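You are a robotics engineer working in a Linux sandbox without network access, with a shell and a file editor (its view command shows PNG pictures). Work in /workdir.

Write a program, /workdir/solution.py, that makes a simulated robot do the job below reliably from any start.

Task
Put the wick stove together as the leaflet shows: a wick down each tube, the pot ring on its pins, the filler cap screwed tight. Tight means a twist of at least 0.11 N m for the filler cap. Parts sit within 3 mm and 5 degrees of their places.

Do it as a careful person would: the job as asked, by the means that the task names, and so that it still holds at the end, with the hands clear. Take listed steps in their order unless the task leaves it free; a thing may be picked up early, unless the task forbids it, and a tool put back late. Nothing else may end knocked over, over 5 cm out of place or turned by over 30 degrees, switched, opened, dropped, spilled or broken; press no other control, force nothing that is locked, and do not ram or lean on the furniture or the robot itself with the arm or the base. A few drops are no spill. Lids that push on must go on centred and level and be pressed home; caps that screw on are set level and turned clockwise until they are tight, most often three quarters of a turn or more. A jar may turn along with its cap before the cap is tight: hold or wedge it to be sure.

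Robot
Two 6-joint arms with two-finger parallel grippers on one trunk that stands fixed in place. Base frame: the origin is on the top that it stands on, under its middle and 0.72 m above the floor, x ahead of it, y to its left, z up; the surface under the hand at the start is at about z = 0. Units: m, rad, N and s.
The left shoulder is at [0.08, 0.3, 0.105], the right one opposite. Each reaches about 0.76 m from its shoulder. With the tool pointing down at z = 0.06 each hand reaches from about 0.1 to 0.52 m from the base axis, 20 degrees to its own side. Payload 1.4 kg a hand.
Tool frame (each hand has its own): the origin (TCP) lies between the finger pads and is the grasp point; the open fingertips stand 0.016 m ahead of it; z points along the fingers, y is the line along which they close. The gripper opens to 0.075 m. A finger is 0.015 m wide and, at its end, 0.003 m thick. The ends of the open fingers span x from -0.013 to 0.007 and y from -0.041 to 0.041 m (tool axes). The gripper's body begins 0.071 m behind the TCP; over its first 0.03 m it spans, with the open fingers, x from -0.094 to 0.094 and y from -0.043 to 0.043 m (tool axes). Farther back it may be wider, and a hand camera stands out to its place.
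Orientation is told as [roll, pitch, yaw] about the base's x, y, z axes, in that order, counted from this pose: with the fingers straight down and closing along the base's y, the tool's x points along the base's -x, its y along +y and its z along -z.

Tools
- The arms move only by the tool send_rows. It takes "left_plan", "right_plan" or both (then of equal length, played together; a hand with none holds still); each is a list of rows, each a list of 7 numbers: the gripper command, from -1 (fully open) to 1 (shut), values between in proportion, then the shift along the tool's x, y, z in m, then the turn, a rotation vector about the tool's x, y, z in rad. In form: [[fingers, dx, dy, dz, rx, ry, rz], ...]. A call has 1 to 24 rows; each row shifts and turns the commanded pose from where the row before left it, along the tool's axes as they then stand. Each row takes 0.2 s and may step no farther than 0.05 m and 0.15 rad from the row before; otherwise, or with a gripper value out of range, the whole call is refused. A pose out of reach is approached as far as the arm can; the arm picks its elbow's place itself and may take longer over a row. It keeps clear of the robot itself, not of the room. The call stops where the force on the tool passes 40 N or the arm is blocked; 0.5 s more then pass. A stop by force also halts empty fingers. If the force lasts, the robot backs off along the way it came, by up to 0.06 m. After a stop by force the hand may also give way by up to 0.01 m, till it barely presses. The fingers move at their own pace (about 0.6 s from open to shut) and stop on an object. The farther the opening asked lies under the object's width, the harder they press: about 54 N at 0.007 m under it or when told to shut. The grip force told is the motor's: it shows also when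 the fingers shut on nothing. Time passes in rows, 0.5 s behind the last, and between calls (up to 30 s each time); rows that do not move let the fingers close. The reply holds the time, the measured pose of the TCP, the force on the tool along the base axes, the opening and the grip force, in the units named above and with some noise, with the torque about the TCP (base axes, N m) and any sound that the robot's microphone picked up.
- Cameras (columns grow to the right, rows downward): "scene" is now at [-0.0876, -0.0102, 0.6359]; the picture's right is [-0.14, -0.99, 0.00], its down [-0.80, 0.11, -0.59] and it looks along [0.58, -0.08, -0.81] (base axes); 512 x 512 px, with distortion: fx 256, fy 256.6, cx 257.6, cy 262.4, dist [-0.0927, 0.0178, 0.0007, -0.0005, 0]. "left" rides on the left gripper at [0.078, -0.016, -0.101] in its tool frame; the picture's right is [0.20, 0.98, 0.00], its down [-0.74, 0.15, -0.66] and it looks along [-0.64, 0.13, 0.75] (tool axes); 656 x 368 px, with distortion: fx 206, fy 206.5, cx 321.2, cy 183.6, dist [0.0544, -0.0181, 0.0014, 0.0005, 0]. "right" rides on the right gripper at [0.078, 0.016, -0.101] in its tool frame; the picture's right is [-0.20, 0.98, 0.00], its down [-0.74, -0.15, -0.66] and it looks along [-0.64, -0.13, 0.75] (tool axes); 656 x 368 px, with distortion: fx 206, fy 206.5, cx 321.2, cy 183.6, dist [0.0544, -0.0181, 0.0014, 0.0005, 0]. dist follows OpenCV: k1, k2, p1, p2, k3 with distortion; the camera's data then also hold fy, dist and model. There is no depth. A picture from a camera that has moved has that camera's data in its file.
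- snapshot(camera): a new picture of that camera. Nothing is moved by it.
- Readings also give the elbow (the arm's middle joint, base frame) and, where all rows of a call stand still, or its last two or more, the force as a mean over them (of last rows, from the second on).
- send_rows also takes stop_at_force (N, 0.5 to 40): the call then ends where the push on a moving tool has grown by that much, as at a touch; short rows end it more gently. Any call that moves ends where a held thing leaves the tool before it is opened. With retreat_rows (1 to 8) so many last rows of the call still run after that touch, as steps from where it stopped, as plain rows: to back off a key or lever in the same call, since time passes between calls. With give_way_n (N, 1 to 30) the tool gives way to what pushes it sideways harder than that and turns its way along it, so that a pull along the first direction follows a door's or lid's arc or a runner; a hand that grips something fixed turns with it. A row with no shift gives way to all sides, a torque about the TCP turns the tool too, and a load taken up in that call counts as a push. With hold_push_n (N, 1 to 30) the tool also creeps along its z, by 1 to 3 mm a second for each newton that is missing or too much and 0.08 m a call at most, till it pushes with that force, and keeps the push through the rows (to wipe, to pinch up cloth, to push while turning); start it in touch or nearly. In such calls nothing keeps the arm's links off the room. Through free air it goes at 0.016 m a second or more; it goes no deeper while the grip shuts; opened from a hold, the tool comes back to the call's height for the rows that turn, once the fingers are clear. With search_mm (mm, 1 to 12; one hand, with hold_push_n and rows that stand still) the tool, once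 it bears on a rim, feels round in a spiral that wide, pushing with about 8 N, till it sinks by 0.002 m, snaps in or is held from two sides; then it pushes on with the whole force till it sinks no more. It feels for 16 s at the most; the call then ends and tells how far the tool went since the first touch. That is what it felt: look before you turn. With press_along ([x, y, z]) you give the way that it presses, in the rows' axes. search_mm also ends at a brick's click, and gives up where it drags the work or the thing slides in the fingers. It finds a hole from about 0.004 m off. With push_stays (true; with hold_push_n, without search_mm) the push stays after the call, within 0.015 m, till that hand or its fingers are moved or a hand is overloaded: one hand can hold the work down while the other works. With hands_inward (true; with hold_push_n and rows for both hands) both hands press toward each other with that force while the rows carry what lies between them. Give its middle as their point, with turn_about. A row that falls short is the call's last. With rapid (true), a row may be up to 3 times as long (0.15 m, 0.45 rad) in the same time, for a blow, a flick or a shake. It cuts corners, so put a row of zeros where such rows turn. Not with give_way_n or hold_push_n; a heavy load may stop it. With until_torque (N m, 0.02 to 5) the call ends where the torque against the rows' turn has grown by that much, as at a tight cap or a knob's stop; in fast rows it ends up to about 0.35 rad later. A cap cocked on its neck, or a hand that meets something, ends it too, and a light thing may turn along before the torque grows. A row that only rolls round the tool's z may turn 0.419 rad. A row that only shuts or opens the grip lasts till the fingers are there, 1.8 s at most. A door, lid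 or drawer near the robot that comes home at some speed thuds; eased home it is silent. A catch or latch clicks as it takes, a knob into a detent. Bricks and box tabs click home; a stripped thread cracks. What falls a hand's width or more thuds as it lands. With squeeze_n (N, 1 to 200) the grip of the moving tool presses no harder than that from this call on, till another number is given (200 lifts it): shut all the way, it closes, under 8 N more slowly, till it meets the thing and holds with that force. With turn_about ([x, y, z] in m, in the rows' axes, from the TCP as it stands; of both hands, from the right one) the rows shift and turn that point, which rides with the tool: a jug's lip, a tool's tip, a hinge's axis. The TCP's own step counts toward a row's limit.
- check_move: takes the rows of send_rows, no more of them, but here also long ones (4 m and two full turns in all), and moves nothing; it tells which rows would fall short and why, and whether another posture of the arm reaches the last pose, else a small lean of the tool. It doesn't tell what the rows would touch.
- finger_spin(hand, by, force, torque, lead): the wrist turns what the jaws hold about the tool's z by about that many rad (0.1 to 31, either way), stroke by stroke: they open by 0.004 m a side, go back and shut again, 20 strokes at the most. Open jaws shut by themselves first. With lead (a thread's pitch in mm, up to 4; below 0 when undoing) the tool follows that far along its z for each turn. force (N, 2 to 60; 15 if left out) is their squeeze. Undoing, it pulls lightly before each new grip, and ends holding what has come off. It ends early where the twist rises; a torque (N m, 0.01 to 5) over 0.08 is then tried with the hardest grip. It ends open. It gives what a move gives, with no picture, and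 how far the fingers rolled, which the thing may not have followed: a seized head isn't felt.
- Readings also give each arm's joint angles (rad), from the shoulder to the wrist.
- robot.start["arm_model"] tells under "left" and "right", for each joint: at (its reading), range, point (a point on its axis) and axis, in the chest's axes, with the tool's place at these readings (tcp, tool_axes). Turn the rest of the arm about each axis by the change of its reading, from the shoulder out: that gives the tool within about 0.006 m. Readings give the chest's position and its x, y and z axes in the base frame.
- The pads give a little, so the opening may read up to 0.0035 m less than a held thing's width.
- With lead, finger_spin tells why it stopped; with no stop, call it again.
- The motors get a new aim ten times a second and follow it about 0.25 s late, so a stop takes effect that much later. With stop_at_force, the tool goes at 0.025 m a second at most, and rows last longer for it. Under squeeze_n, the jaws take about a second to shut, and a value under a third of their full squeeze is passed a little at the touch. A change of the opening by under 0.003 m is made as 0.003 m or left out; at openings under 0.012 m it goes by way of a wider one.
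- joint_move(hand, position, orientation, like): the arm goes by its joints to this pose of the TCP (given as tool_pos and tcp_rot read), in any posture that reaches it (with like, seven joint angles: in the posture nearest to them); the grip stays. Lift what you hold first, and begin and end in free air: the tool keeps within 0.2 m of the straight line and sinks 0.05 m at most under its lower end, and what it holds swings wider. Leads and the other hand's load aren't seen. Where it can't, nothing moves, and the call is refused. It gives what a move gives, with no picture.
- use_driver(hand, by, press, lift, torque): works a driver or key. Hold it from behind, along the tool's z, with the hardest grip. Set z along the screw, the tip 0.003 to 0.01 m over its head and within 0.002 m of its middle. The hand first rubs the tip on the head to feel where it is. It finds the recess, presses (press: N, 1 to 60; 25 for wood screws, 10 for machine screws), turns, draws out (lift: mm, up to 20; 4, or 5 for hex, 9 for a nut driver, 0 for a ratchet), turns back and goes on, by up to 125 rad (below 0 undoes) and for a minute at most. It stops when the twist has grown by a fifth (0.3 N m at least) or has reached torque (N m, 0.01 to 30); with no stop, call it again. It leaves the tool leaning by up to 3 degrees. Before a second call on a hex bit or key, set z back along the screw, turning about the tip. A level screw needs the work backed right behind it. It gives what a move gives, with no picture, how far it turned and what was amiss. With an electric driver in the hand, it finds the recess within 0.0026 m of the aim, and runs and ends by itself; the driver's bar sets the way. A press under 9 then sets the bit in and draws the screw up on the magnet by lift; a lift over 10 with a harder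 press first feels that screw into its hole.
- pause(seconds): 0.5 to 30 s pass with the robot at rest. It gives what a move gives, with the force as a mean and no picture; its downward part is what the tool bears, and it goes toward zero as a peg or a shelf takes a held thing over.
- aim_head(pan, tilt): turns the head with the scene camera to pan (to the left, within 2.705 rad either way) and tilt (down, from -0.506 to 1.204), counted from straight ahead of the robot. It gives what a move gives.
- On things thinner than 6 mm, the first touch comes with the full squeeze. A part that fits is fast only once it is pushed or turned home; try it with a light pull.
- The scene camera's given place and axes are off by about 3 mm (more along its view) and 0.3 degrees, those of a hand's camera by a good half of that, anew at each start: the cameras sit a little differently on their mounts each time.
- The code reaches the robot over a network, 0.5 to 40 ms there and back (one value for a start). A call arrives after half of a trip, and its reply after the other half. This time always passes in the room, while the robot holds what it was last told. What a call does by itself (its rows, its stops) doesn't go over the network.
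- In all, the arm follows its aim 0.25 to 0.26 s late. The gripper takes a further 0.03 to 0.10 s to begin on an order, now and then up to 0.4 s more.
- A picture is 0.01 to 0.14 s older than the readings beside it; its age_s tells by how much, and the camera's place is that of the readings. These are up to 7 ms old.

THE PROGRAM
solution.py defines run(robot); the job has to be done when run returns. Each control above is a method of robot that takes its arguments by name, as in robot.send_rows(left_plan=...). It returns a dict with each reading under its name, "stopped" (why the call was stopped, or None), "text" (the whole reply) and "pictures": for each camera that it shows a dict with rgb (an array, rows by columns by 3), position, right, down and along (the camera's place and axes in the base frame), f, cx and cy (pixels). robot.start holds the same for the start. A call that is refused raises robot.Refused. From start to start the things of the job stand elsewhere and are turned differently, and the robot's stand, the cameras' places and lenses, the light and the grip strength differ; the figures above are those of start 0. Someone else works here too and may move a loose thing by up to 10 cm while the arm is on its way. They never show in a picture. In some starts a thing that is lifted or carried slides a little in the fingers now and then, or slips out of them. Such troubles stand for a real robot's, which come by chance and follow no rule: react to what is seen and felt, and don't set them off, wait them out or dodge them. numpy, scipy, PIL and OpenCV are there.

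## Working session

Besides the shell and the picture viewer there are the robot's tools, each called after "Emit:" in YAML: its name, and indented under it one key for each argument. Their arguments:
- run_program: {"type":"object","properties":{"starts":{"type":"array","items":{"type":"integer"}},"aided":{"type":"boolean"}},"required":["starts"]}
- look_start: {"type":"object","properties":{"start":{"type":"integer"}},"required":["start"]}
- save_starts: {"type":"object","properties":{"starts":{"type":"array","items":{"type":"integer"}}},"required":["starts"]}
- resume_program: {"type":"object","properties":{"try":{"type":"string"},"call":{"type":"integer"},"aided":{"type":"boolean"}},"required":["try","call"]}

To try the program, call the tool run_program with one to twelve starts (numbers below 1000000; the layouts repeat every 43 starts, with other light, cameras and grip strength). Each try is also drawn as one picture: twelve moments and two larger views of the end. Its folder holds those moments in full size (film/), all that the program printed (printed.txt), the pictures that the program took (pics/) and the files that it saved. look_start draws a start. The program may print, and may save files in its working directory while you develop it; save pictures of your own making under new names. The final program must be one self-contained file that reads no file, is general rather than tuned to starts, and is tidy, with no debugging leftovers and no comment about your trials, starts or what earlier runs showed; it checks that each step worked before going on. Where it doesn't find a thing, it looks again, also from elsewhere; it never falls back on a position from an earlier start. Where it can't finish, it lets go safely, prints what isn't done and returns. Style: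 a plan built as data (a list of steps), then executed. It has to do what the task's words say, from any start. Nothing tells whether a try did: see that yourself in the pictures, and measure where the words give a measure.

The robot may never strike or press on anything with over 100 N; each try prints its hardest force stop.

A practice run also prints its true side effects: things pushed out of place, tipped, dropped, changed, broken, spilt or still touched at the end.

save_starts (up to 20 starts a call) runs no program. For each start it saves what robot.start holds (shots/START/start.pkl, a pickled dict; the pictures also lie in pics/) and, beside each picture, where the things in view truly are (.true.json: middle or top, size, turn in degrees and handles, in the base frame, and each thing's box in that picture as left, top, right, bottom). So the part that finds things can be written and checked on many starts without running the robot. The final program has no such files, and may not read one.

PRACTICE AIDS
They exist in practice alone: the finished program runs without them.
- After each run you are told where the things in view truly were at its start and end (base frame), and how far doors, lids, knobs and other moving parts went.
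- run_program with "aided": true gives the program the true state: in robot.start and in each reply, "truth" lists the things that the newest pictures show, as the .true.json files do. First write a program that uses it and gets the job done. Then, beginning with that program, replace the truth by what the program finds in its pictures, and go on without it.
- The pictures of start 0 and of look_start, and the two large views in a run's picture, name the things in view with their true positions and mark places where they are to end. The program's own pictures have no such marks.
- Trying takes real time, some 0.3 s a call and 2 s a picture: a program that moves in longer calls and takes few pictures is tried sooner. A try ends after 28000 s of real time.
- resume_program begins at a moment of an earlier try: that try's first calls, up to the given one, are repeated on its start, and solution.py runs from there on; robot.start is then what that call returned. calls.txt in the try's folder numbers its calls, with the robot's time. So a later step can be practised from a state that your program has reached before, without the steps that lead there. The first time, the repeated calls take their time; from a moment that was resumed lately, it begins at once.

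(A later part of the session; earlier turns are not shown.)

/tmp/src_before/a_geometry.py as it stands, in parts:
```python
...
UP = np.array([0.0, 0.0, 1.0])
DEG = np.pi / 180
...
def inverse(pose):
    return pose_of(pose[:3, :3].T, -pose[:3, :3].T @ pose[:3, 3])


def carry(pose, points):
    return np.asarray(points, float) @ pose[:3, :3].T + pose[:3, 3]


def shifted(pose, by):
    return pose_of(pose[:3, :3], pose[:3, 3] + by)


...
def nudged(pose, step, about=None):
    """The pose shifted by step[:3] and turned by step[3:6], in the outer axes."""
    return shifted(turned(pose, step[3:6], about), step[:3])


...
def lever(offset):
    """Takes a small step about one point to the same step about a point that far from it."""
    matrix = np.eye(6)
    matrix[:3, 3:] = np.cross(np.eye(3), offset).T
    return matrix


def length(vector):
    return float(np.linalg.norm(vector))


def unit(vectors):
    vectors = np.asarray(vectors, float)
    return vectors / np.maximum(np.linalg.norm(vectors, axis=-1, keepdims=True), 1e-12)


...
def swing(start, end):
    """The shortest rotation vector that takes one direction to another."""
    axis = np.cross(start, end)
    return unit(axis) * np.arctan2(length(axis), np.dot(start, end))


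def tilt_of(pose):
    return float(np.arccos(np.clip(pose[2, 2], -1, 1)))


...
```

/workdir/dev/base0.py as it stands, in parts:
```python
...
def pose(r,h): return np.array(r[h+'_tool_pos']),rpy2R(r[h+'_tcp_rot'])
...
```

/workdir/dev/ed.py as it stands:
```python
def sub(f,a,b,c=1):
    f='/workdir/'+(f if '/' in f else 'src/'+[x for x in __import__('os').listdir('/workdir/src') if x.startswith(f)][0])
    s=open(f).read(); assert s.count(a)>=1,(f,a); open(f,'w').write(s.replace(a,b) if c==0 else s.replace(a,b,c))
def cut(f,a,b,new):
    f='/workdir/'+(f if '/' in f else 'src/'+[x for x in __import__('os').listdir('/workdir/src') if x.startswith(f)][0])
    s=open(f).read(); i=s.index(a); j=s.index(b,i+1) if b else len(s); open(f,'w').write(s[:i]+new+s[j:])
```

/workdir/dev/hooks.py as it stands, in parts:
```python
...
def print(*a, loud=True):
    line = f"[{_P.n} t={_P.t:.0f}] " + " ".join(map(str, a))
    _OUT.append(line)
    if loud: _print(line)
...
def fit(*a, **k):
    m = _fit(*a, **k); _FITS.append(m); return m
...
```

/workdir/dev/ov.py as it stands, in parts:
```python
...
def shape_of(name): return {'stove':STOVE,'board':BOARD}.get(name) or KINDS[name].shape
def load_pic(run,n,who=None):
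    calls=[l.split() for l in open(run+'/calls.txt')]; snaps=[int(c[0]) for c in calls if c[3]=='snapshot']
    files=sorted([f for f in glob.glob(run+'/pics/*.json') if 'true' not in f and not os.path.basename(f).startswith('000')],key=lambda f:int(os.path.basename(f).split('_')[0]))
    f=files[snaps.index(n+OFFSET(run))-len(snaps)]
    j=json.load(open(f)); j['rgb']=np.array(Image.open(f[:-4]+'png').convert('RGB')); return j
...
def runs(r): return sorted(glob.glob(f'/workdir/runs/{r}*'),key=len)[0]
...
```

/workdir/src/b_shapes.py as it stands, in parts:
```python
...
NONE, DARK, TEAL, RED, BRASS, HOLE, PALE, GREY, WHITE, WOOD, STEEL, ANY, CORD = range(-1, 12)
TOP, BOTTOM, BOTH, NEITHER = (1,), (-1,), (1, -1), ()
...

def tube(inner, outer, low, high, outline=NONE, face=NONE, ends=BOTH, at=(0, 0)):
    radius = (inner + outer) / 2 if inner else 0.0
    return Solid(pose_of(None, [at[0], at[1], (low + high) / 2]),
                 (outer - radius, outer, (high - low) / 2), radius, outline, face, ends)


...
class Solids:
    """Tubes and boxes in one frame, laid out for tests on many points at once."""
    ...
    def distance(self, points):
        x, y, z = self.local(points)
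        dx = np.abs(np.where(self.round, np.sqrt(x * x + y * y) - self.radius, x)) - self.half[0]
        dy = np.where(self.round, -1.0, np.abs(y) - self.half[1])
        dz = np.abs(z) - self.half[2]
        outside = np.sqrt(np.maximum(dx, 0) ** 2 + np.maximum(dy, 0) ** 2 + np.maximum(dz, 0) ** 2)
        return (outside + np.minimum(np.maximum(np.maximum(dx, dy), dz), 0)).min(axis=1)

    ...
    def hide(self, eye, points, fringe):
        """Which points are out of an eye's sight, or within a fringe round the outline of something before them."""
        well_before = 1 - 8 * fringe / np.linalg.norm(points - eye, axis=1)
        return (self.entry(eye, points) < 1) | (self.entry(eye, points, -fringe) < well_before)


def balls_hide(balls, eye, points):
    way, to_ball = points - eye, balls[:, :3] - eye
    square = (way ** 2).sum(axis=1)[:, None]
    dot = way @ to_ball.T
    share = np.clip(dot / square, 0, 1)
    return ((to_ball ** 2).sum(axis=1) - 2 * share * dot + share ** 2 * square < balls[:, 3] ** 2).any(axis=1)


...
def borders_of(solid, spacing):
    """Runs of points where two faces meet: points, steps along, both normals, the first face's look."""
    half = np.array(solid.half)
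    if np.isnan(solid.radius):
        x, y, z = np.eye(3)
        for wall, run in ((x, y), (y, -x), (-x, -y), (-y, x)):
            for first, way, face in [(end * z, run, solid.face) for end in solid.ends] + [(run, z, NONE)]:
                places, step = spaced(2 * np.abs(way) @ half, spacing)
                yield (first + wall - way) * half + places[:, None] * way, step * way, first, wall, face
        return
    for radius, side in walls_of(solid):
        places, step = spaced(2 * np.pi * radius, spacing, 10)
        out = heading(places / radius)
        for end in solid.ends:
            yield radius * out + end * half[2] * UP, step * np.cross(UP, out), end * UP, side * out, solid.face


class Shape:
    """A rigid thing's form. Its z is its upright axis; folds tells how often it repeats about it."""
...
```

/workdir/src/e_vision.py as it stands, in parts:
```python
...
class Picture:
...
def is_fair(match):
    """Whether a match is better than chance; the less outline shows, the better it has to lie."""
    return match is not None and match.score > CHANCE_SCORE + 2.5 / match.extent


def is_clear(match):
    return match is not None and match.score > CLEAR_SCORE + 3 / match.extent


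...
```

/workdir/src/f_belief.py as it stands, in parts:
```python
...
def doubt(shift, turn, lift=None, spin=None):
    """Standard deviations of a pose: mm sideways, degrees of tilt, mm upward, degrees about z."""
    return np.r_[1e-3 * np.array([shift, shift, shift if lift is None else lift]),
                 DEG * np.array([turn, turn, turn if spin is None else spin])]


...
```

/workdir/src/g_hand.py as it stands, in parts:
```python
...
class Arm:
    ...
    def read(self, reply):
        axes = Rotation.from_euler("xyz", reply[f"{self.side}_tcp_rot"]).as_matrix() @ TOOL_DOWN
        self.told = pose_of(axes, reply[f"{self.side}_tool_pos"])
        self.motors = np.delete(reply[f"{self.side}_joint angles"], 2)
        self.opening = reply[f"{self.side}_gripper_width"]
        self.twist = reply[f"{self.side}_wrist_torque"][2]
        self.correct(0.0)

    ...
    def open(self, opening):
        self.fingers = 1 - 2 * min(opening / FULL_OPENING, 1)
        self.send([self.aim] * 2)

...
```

View /workdir/view/a.png

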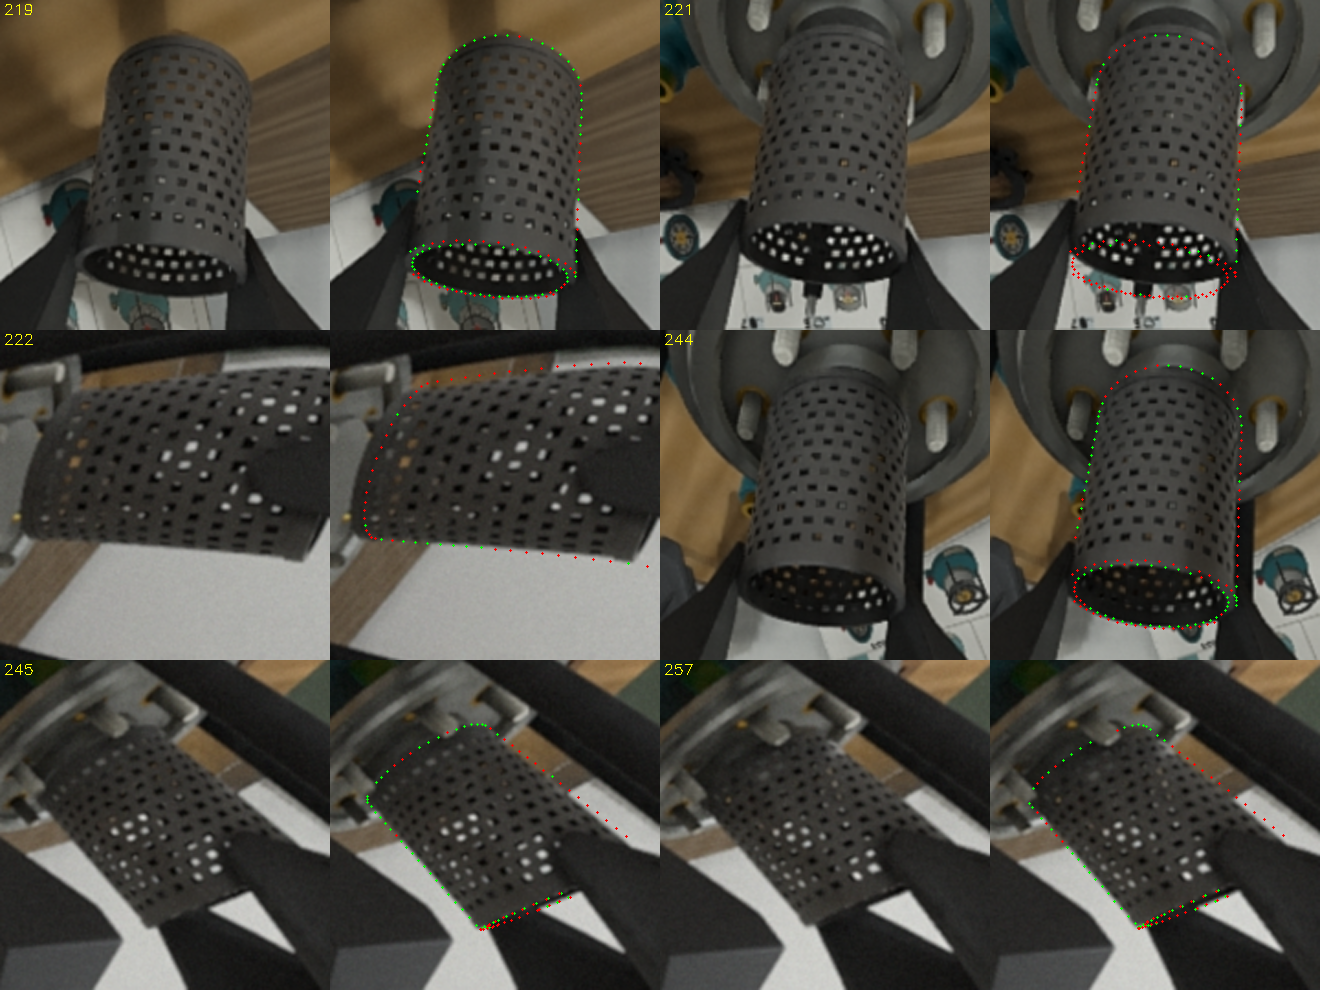

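```bash
cd /workdir/dev && cat > /tmp/e.py <<'E'
from ed import *
sub('b_','''            yield radius * out + end * half[2] * UP, step * np.cross(UP, out), end * UP, side * out, solid.face
''','''            face = np.broadcast_to(solid.face, 2)[int(side < 0)]
            yield radius * out + end * half[2] * UP, step * np.cross(UP, out), end * UP, side * out, face
''')
sub('b_','''def tube(inner, outer, low, high, outline=NONE, face=NONE, ends=BOTH, at=(0, 0)):
''','''def tube(inner, outer, low, high, outline=NONE, face=NONE, ends=BOTH, at=(0, 0)):
    """The look of its end faces may be a pair: at the outer wall, and at the inner one."""
''')
E
python3 - <<'E'
import sys; sys.path.insert(0,'.'); exec(open('/tmp/e.py').read())
E
cat > vt.py <<'E'
"""vt.py name variants-file runs... : compares shapes on logged sightings"""
from ov import *
from collections import defaultdict
name=sys.argv[1]; exec(open(sys.argv[2]).read()); S=defaultdict(lambda:defaultdict(list)); rng=np.random.default_rng(1)
for r in sys.argv[3:]:
  for run in sorted(glob.glob(f'/workdir/runs/{r}*')):
    L=pickle.load(open(run+'/log.pkl','rb')); k=0
    for i,l in enumerate(L):
        if l['name']!=name or l['who']=='scene' or not l['truth']: continue
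        k+=1
        if k%int(os.environ.get('EVERY',1)): continue
        n=[x['n'] for x in L[:i] if x['who']==l['who'] and x['name']=='board'][-1]
        sh=shape_of(name); f=l['frame']; m=carry(f,sh.middle); fr=dict(l['all'])
        os_=[o for o in l['truth'] if name==o['name']]; tank=[o for o in l['truth'] if o['name']=='stove tank']
        if not os_ or not tank: continue
        o=os_[0]; true=o['centre']+carry(fr['stove'],[0,-0.021,0.096])-tank[0]['centre']
        if length(m-true)>0.004 or abs(tilt_of(f)/DEG-o['tilt'])>2.5: continue
        b=l['balls']; d=sh.body.distance(carry(inverse(f),b[:,:3]))-b[:,3]; j=d.argmin(); held=d[j]<0.001
        own=('left' if j<len(b)//2 else 'right')==l['who']
        cat='own' if held and own else 'other' if held else 'seated' if length((m-fr['stove'][:3,3])[:2])<0.135 and m[2]>0.07 else 'loose'
        eye=l['cam'][:3,3]; b=b[np.linalg.norm(b[:,:3]-eye,axis=1)>b[:,3]+0.015]+[0,0,0,0.0015]
        So=Solids([(g,shape_of(x).solids) for x,g in l['all'] if x!=name]); H=lambda P:So.hide(eye,P,0.0015)|balls_hide(b,eye,P)
        pic=Picture(load_pic(run,n)); lee=lever(-f[:3,:3]@sh.middle); small=lee*doubt(1,1); big=lee*doubt(3.5,3)
        s1=nudged(f,small@rng.normal(size=6)*0.5); s2=nudged(f,big@rng.normal(size=6)); a=rng.uniform(0,6.28); s3=shifted(f,0.008*unit(rng.normal(size=3)))
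        for v,shape in V.items():
            m1=fit(pic,l['cam'],shape,s1,small@small.T,H)
            if m1 is None or m1.extent<12: S[cat,v]['none'].append(1); continue
            m2=fit(pic,l['cam'],shape,s2,big@big.T,H); m3=fit(pic,l['cam'],shape,s3,small@small.T*0.5,H)
            ray=unit(true-eye); perp=lambda e:length(e-ray*(e@ray))
            R=S[cat,v]; R['score'].append(m1.score); R['fair'].append(is_fair(m1)); R['clear'].append(is_clear(m1)); R['err'].append(perp(carry(m1.pose,sh.middle)-true)*1000)
            if m2: e=carry(m2.pose,sh.middle)-true; R['jump'].append(perp(e)>0.0028); R['depth'].append(e@ray*1000); R['tilt'].append(length(swing(m2.pose[:3,2],f[:3,2]))/DEG)
            if m3 and perp(carry(s3,sh.middle)-true)>0.005: R['wrong'].append(m3.score); R['wfair'].append(is_fair(m3))
for key in sorted(S): print(f"{key[0]:7}{key[1]:10}",len(S[key]['score']),' '.join(f"{k} {np.mean(v):.2f}" for k,v in sorted(S[key].items()) if k!='none' and v),'none',len(S[key]['none']))
E
cat > /tmp/x/v1.py <<'E'
H_=0.0754
V={'0 now':Shape([tube(0.0267,0.0293,0,H_,STEEL,PALE)]),
   '1 innerface':Shape([tube(0.0267,0.0293,0,H_,STEEL,(NONE,PALE))]),
   '2 r286':Shape([tube(0.0267,0.0286,0,H_,STEEL,(NONE,PALE))]),
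   '3 rims':Shape([tube(0.0267,0.0285,0.003,H_-0.003,STEEL,ends=NEITHER),tube(0.0267,0.0293,0,0.003,STEEL,(NONE,PALE),BOTTOM),tube(0.0267,0.0293,H_-0.003,H_,STEEL,(NONE,PALE),TOP)]),
}
E
time EVERY=2 python3 vt.py 'inner sleeve' /tmp/x/v1.py 027
```

```text
loose  0 now      10 clear 1.00 depth -0.43 err 1.23 fair 1.00 jump 0.20 score 0.58 tilt 0.13 wfair 0.12 wrong 0.23 none 0
loose  1 innerface 10 clear 1.00 depth 0.27 err 1.17 fair 1.00 jump 0.20 score 0.69 tilt 0.33 wfair 0.25 wrong 0.28 none 0
loose  2 r286     10 clear 1.00 depth -1.32 err 1.09 fair 1.00 jump 0.20 score 0.73 tilt 0.54 wfair 0.50 wrong 0.29 none 0
loose  3 rims     10 clear 1.00 depth -0.28 err 1.18 fair 1.00 jump 0.20 score 0.75 tilt 0.38 wfair 0.50 wrong 0.29 none 0
other  0 now      6 clear 0.33 depth 5.90 err 1.31 fair 1.00 jump 0.00 score 0.48 tilt 1.79 wfair 0.20 wrong 0.24 none 0
other  1 innerface 6 clear 1.00 depth 5.91 err 1.28 fair 1.00 jump 0.00 score 0.56 tilt 1.83 wfair 0.40 wrong 0.27 none 0
other  2 r286     6 clear 1.00 depth 2.03 err 1.10 fair 1.00 jump 0.00 score 0.73 tilt 0.99 wfair 0.40 wrong 0.32 none 0
other  3 rims     6 clear 1.00 depth 2.30 err 1.18 fair 1.00 jump 0.00 score 0.75 tilt 0.85 wfair 0.40 wrong 0.31 none 0
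own    0 now      26 clear 0.19 depth 3.49 err 1.44 fair 1.00 jump 0.58 score 0.42 tilt 3.69 wfair 0.18 wrong 0.25 none 0
own    1 innerface 26 clear 0.96 depth 1.43 err 1.19 fair 1.00 jump 0.12 score 0.57 tilt 1.41 wfair 0.53 wrong 0.33 none 0
own    2 r286     26 clear 1.00 depth -0.34 err 1.02 fair 1.00 jump 0.04 score 0.62 tilt 1.25 wfair 0.47 wrong 0.33 none 0
own    3 rims     26 clear 0.96 depth -0.40 err 1.05 fair 1.00 jump 0.00 score 0.60 tilt 1.12 wfair 0.47 wrong 0.33 none 0
seated 0 now      10 clear 0.60 depth 0.96 err 1.16 fair 1.00 jump 0.00 score 0.49 tilt 0.71 wfair 0.10 wrong 0.23 none 0
seated 1 innerface 10 clear 1.00 depth 2.33 err 0.94 fair 1.00 jump 0.00 score 0.65 tilt 0.56 wfair 0.20 wrong 0.27 none 0
seated 2 r286     10 clear 1.00 depth -0.67 err 0.92 fair 1.00 jump 0.00 score 0.65 tilt 0.87 wfair 0.30 wrong 0.31 none 0
seated 3 rims     10 clear 1.00 depth 0.09 err 0.80 fair 1.00 jump 0.00 score 0.70 tilt 0.78 wfair 0.30 wrong 0.29 none 0
real	0m20.975s
user	0m41.305s
sys	0m0.124s
```

```bash
cd /workdir; ls; wc -l src/*.py; cat src/b_shapes.py src/c_things.py
```

```text
dev
pics
runs
shots
solution.py
src
start0
tab.py
view
   111 src/a_geometry.py
   170 src/b_shapes.py
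   101 src/c_things.py
   119 src/d_arm.py
   152 src/e_vision.py
   114 src/f_belief.py
   179 src/g_hand.py
   118 src/h_bench.py
   240 src/i_planning.py
   219 src/j_finding.py
   358 src/k_skills.py
    16 src/l_plan.py
   173 src/m_run.py
  2070 total
# ======================================================================================
# Shapes. Everything is made of tubes and boxes, which give both the edges that a camera
# should see and the room that the arms have to leave.
# ======================================================================================

# How the inside of an edge looks against what lies beside it.
NONE, DARK, TEAL, RED, BRASS, HOLE, PALE, GREY, WHITE, WOOD, STEEL, ANY, CORD = range(-1, 12)
TOP, BOTTOM, BOTH, NEITHER = (1,), (-1,), (1, -1), ()

Solid = namedtuple("Solid", "pose half radius outline face ends")
Edges = namedtuple("Edges", "points along outward looks")


def tube(inner, outer, low, high, outline=NONE, face=NONE, ends=BOTH, at=(0, 0)):
    """The look of its end faces may be a pair: at the outer wall, and at the inner one."""
    radius = (inner + outer) / 2 if inner else 0.0
    return Solid(pose_of(None, [at[0], at[1], (low + high) / 2]),
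                 (outer - radius, outer, (high - low) / 2), radius, outline, face, ends)


def box(xs, ys, zs, outline=NONE, face=NONE, ends=BOTH, axes=np.eye(3)):
    low, high = np.array([xs, ys, zs], float).T
    return Solid(pose_of(axes, axes @ (low + high) / 2), (high - low) / 2, np.nan, outline, face, ends)


class Solids:
    """Tubes and boxes in one frame, laid out for tests on many points at once."""

    def __init__(self, placed):
        pairs = [(pose @ solid.pose, solid) for pose, solids in placed for solid in solids]
        poses = np.array([pose for pose, _ in pairs])
        self.axes = poses[:, :3, :3].transpose(1, 2, 0).reshape(3, -1)
        self.origin = np.einsum("mji,mj->im", poses[:, :3, :3], poses[:, :3, 3]).ravel()
        self.half = np.array([solid.half for _, solid in pairs]).T
        self.radius = np.array([solid.radius for _, solid in pairs])
        self.round = ~np.isnan(self.radius)

    def local(self, points):
        return np.split(points @ self.axes - self.origin, 3, axis=-1)

    def distance(self, points):
        x, y, z = self.local(points)
        dx = np.abs(np.where(self.round, np.sqrt(x * x + y * y) - self.radius, x)) - self.half[0]
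        dy = np.where(self.round, -1.0, np.abs(y) - self.half[1])
        dz = np.abs(z) - self.half[2]
        outside = np.sqrt(np.maximum(dx, 0) ** 2 + np.maximum(dy, 0) ** 2 + np.maximum(dz, 0) ** 2)
        return (outside + np.minimum(np.maximum(np.maximum(dx, dy), dz), 0)).min(axis=1)

    def entry(self, eye, points, slack=0.0007):
        """The share of the way from the eye to each point at which a solid is met; inf if none is."""
        start = self.local(eye)
        way = [np.where(np.abs(end - begin) < 1e-9, 1e-9, end - begin) for begin, end in zip(start, self.local(points))]
        near, far = 0.0, 1.0
        for begin, step, half in zip(start, way, (np.where(self.round, self.half[1], self.half[0]), *self.half[1:])):
            middle, reach = -begin / step, (half - slack) / np.abs(step)
            near, far = np.maximum(near, middle - reach), np.minimum(far, middle + reach)
        square = way[0] ** 2 + way[1] ** 2
        middle = -(start[0] * way[0] + start[1] * way[1]) / square
        miss = start[0] ** 2 + start[1] ** 2 - middle ** 2 * square
        outer = np.where(self.round, self.half[1] - slack, 9.0)
        bore = np.where(self.radius > 0, self.radius - self.half[0] + slack, 0.0)
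        outer, bore = (np.sqrt(np.maximum(radius ** 2 - miss, 0) / square) for radius in (outer, bore))
        near, far = np.maximum(near, middle - outer), np.minimum(far, middle + outer)
        near = np.where(np.abs(near - middle) < bore, middle + bore, near)
        return np.where(near < far, near, np.inf).min(axis=1)

    def hide(self, eye, points, fringe):
        """Which points are out of an eye's sight, or within a fringe round the outline of something before them."""
        well_before = 1 - 8 * fringe / np.linalg.norm(points - eye, axis=1)
        return (self.entry(eye, points) < 1) | (self.entry(eye, points, -fringe) < well_before)


def balls_hide(balls, eye, points):
    way, to_ball = points - eye, balls[:, :3] - eye
    square = (way ** 2).sum(axis=1)[:, None]
    dot = way @ to_ball.T
    share = np.clip(dot / square, 0, 1)
    return ((to_ball ** 2).sum(axis=1) - 2 * share * dot + share ** 2 * square < balls[:, 3] ** 2).any(axis=1)


def spaced(span, spacing, least=1):
    count = max(least, round(span / spacing))
    return (np.arange(count) + 0.5) * span / count, span / count


def walls_of(solid):
    """A tube's walls: their radius, and 1 for the outer one or -1 for the inner one."""
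    return [(solid.half[1], 1)] + ([(solid.radius - solid.half[0], -1)] if solid.radius else [])


def borders_of(solid, spacing):
    """Runs of points where two faces meet: points, steps along, both normals, the first face's look."""
    half = np.array(solid.half)
    if np.isnan(solid.radius):
        x, y, z = np.eye(3)
        for wall, run in ((x, y), (y, -x), (-x, -y), (-y, x)):
            for first, way, face in [(end * z, run, solid.face) for end in solid.ends] + [(run, z, NONE)]:
                places, step = spaced(2 * np.abs(way) @ half, spacing)
                yield (first + wall - way) * half + places[:, None] * way, step * way, first, wall, face
        return
    for radius, side in walls_of(solid):
        places, step = spaced(2 * np.pi * radius, spacing, 10)
        out = heading(places / radius)
        for end in solid.ends:
            face = np.broadcast_to(solid.face, 2)[int(side < 0)]
            yield radius * out + end * half[2] * UP, step * np.cross(UP, out), end * UP, side * out, face


class Shape:
    """A rigid thing's form. Its z is its upright axis; folds tells how often it repeats about it."""

    def __init__(self, solids, folds=0, spacing=0.004):
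        self.solids, self.folds = solids, folds
        self.body = Solids([(np.eye(4), solids)])
        borders, flanks = [], []
        for solid in solids:
            if solid.outline == NONE and solid.face == NONE:
                continue
            for points, *vectors, face in borders_of(solid, spacing):
                vectors = [np.broadcast_to(vector, points.shape) @ solid.pose[:3, :3].T for vector in vectors]
                borders.append(np.c_[(carry(solid.pose, points), *vectors, np.tile([face, solid.outline], (len(points), 1)))])
            if not np.isnan(solid.radius):
                places, step = spaced(2 * solid.half[2], spacing)
                flanks += [(*(solid.pose[:3, 3] + (z - solid.half[2]) * UP), solid.half[1], side, step, solid.outline)
                           for z in places for side in (1, -1)]
        self.borders, self.flanks = np.vstack(borders), np.array(flanks).reshape(-1, 7)

    @cached_property
    def hull(self):
        """Points on the edges of all its solids."""
        return np.vstack([carry(solid.pose, run[0]) for solid in self.solids
                          for run in borders_of(solid._replace(ends=BOTH), 0.014)])

    @cached_property
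    def middle(self):
        return np.array([0, 0, (self.hull[:, 2].min() + self.hull[:, 2].max()) / 2])

    @cached_property
    def size(self):
        return np.linalg.norm(self.hull - self.middle, axis=1).max()

    def edges(self, eye):
        """The edges that show to an eye, all in the shape's own frame."""
        points, along, first, second, (face, outline) = *np.split(self.borders[:, :12], 4, axis=1), self.borders[:, 12:].T
        sees_first, sees_second = (((eye - points) * normal).sum(axis=1) > 0 for normal in (first, second))
        looks = np.where(sees_first & (face != NONE), face, np.where(sees_first != sees_second, outline, NONE))
        centres, (radius, side, step, flank_looks) = self.flanks[:, :3], self.flanks[:, 3:].T
        dx, dy = (eye - centres)[:, :2].T
        out = heading(np.arctan2(dy, dx) + side * np.arccos(np.minimum(radius / np.hypot(dx, dy), 1)))
        looks = np.r_[looks, np.where(np.hypot(dx, dy) > radius, flank_looks, NONE)].astype(int)
        points, seen = np.r_[points, centres + radius[:, None] * out], looks != NONE
        seen[seen] = self.body.entry(eye, points[seen]) > 1
        return Edges(points[seen], np.r_[along, step[:, None] * UP][seen],
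                     np.r_[np.where(sees_first[:, None], second, first), out][seen], looks[seen])


class Outline:
    """The dark outline of something that is always seen from the same side, as chains of corners."""

    def __init__(self, chains):
        runs = []
        for corners in chains:
            for start, end in zip(corners, corners[1:]):
                places, step = spaced(length(end - start), 0.0015)
                points = start + places[:, None] * unit(end - start)
                runs.append(np.c_[points, np.tile(step * unit(end - start), (len(points), 1)), points - corners.mean(axis=0)])
        self.runs = np.vstack(runs)

    def edges(self, _):
        return Edges(*np.split(self.runs, 3, axis=1), np.full(len(self.runs), DARK))
# ======================================================================================
# The things of the job, each in its own frame with the origin under its middle.
# ======================================================================================

PLATE_TOP, PIN_SHOULDER, NECK_TOP = 0.0912, 0.1802, 0.0675
TUBE_PLACES = 0.039 * heading(np.arange(30, 360, 60) * DEG)
POST_BEARINGS = np.array([90, -30, -150]) * DEG
POST_PLACES = 0.09 * heading(POST_BEARINGS)
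NECK_PLACE = np.array([0.0, -0.1276, 0.0])
BURNER = np.r_[TUBE_PLACES + 1.02 * PLATE_TOP * UP, 0.9 * POST_PLACES + PIN_SHOULDER * UP]

STOVE = Shape([tube(0, 0.1016, 0.0058, 0.047, TEAL),
               tube(0, 0.045, 0.047, 0.0858),
               tube(0, 0.0708, 0.0858, PLATE_TOP, GREY),
               tube(0, 0.0242, 0.09, 0.0989, face=ANY, ends=TOP),
               tube(0.0535, 0.0615, 0.09, 0.097),
               box((-0.012, 0.012), (-0.125, -0.1), (0.02, 0.046)),
               tube(0, 0.0145, 0.025, 0.061, TEAL, ends=NEITHER, at=NECK_PLACE),
               tube(0.0065, 0.0104, 0.061, NECK_TOP, BRASS, BRASS, TOP, NECK_PLACE)]
              + [tube(0, 0.0063, 0.089, PLATE_TOP + 0.0002, face=HOLE, ends=TOP, at=place) for place in TUBE_PLACES]
              + [tube(0, 0.0058, 0.047, PIN_SHOULDER, DARK, ends=TOP, at=place) for place in POST_PLACES]
              + [tube(0, 0.003, PIN_SHOULDER + 0.003, 0.191, ANY, ends=NEITHER, at=place) for place in POST_PLACES], folds=1)

# The board's origin is the middle of its top. The table, the walls and the leaflet go with it.
BOARD_TOP, BOARD_HALF, BLOCK_TOP = 0.015, np.array([0.165, 0.44]), 0.028
STOVE_ON_BOARD = np.array([-0.045, 0.01, 0.0])
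WICK_HOLES = np.array([(x, y, 0.0) for x in (-0.06, -0.02, 0.02) for y in (0.225, 0.185)])
BOARD = Shape([box((-0.165, 0.165), (-0.44, 0.44), (-0.08, 0), face=WOOD, ends=TOP),
               box((-0.08, 0.04), (0.165, 0.245), (0, BLOCK_TOP), DARK, ends=TOP)]
              + [box((x - 0.006, x + 0.006), (-0.386, -0.226), (0, 0.012)) for x in (0.015, 0.105)]
              + [box((-0.43, 0.37), (-0.5, 0.46), (-0.08, -BOARD_TOP))], folds=1, spacing=0.008)
SURROUNDINGS = [box((0.375, 0.6), (-0.7, 0.9), (-0.1, 1.0)),
                box((-0.6, 0.6), (-0.7, -0.505), (-0.1, 1.0)),
                box((0.138, 0.19), (-0.49, -0.015), (0.07, 0.43), axes=rot_y(36 * DEG))]
ROBOT_STAND = [tube(0, 0.05, 0, 0.7)] + [solid for y in (0.3, -0.3) for solid in (
    tube(0, 0.045, 0, 0.065, at=(0.06, y)), box((0.02, 0.1), (y - 0.1, y + 0.1), (0, 0.012)))]

WICK = Shape([tube(0, 0.0039, 0.001, 0.058, CORD)], spacing=0.002)
LOOSE_WICK = Shape([tube(0, 0.0039, 0.001, 0.058, WHITE)], spacing=0.002)
INNER_SLEEVE = Shape([tube(0.0267, 0.0293, 0, 0.0754, STEEL, PALE)])
OUTER_SLEEVE = Shape([tube(0.048, 0.0508, 0, 0.0802, STEEL, PALE)])
SHIELD = Shape([tube(0.0639, 0.0671, 0, 0.055, NONE, PALE)])
PLAIN_TUBES = WICK, INNER_SLEEVE, OUTER_SLEEVE, SHIELD
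SPREADER = Shape([tube(0, 0.0257, 0, 0.0055, BRASS, ends=BOTTOM),
                  tube(0, 0.031, 0.0055, 0.0092, BRASS),
                  tube(0, 0.0085, 0.0092, 0.0247, ANY, ends=TOP)], spacing=0.003)
CAP = Shape([tube(0, 0.0149, 0, 0.017, RED), tube(0, 0.011, -0.0001, 0, face=DARK, ends=BOTTOM)], spacing=0.002)
POT_RING = Shape([tube(0.068, 0.082, 0, 0.007, DARK)]
                 + [tube(0.0045, 0.0097, 0, 0.007, DARK, at=place) for place in POST_PLACES]
                 + [box((0.0264, 0.0797), (-0.0026, 0.0026), (0.007, 0.0238), DARK, axes=rot_z(bearing))
                    for bearing in POST_BEARINGS], folds=3)

# A grip closes along the part's y on a point, which lies `ahead` of the TCP toward the fingertips.
# The hand may lean by any of the leans; spin turns the whole grip about the part's axis.
# Before the fingers shut they go on by the dip, which takes their tips down to what a thin part lies on.
Grip = namedtuple("Grip", "point width opening leans ahead spin cost on_wall dip", defaults=(0.008, 0.0, 0.0, False, 0.0))
FROM_ABOVE = np.arange(-20, 61, 10) * DEG
ALL_ROUND = np.arange(-90, 270, 10) * DEG


def wall_grips(shape):
    """Grips on a tube's rim. The wide and shallow ones give the hand more ways to lean."""
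    wall = shape.solids[0]
    return [Grip((0, side * wall.radius, 2 * wall.half[2] - depth), 2 * wall.half[0], opening, FROM_ABOVE, 0.004, 0, cost, True)
            for side in (1, -1) for depth, opening, cost in ((0.011, 0.018, 0), (0.007, 0.032, 1))]


def tipped(tilt, count, span=2 * np.pi):
    return [rot_z(yaw) @ rot_y(tilt * DEG) for yaw in np.linspace(0, span, count, endpoint=False)]


def asides(cost, tilt, rest, spots):
    return [(cost, loosed, settled, spots) for loosed, settled in zip(tipped(tilt, 12), tipped(rest, 12))]


# Ways to put a part aside: a cost, its axes when it is let go and when it has come to rest, and how many spots to try.
# A spreader that is upside down is first laid with its knob toward the robot; from there it can be tipped over.
STANDING = [(0.0, np.eye(3), np.eye(3), 30)]
LYING = asides(0.5, 90, 90, 8) + asides(2.5, 80, 90, 3) + asides(2.5, 100, 90, 3)
TIPPED_OVER = asides(2.5, 65, 0, 3) + [(4.0, rot_y(-148 * DEG), rot_y(-148 * DEG), 30)]

# A kind of part: how it looks, how it is gripped and with what force, how it may be found and how put aside.
Kind = namedtuple("Kind", "shape grips squeeze rests asides")
KINDS = {
    "wick": Kind(WICK, [Grip((0, 0, 0.052), 0.0078, 0.02, FROM_ABOVE),
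                        Grip((0, 0, 0.05), 0.0078, 0.02, ALL_ROUND, 0.0195, cost=1, dip=0.007)],
                 20, tipped(0, 1) + tipped(90, 14, np.pi), STANDING + LYING),
    "inner sleeve": Kind(INNER_SLEEVE, [Grip((0, 0, 0.062), 0.0586, 0.075, ALL_ROUND)],
                         25, tipped(0, 1) + tipped(90, 10, np.pi), STANDING + LYING),
    "flame spreader": Kind(SPREADER, [Grip((0, 0, 0.02), 0.018, 0.034, FROM_ABOVE, 0.011),
                                      Grip((0, 0, 0.0073), 0.062, 0.075, ALL_ROUND, 0.011, cost=3)],
                           30, tipped(0, 1) + tipped(180, 1) + tipped(30, 6) + tipped(148, 6), STANDING + TIPPED_OVER),
    "wind shield": Kind(SHIELD, wall_grips(SHIELD), 50, tipped(0, 1) + tipped(11, 6) + tipped(90, 10, np.pi), STANDING),
    "outer sleeve": Kind(OUTER_SLEEVE, wall_grips(OUTER_SLEEVE),
                         50, tipped(0, 1) + tipped(14, 6) + tipped(90, 10, np.pi), STANDING + asides(2.5, 25, 0, 3)),
    "pot ring": Kind(POT_RING, [Grip((side * 0.04, 0, 0.015), 0.0052, 0.02, FROM_ABOVE, 0.004, side * np.pi / 2) for side in (1, -1)],
                     50, tipped(0, 10, 2 * np.pi / 3), STANDING),
    "filler cap": Kind(CAP, [Grip((0, 0, 0.011), 0.03, 0.046, ALL_ROUND, 0.011),
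                             Grip((0, 0, 0.007), 0.03, 0.046, ALL_ROUND, 0.011, cost=1)],
                       30, tipped(0, 1) + tipped(180, 1) + tipped(40, 6) + tipped(90, 8), STANDING + LYING),
}
```

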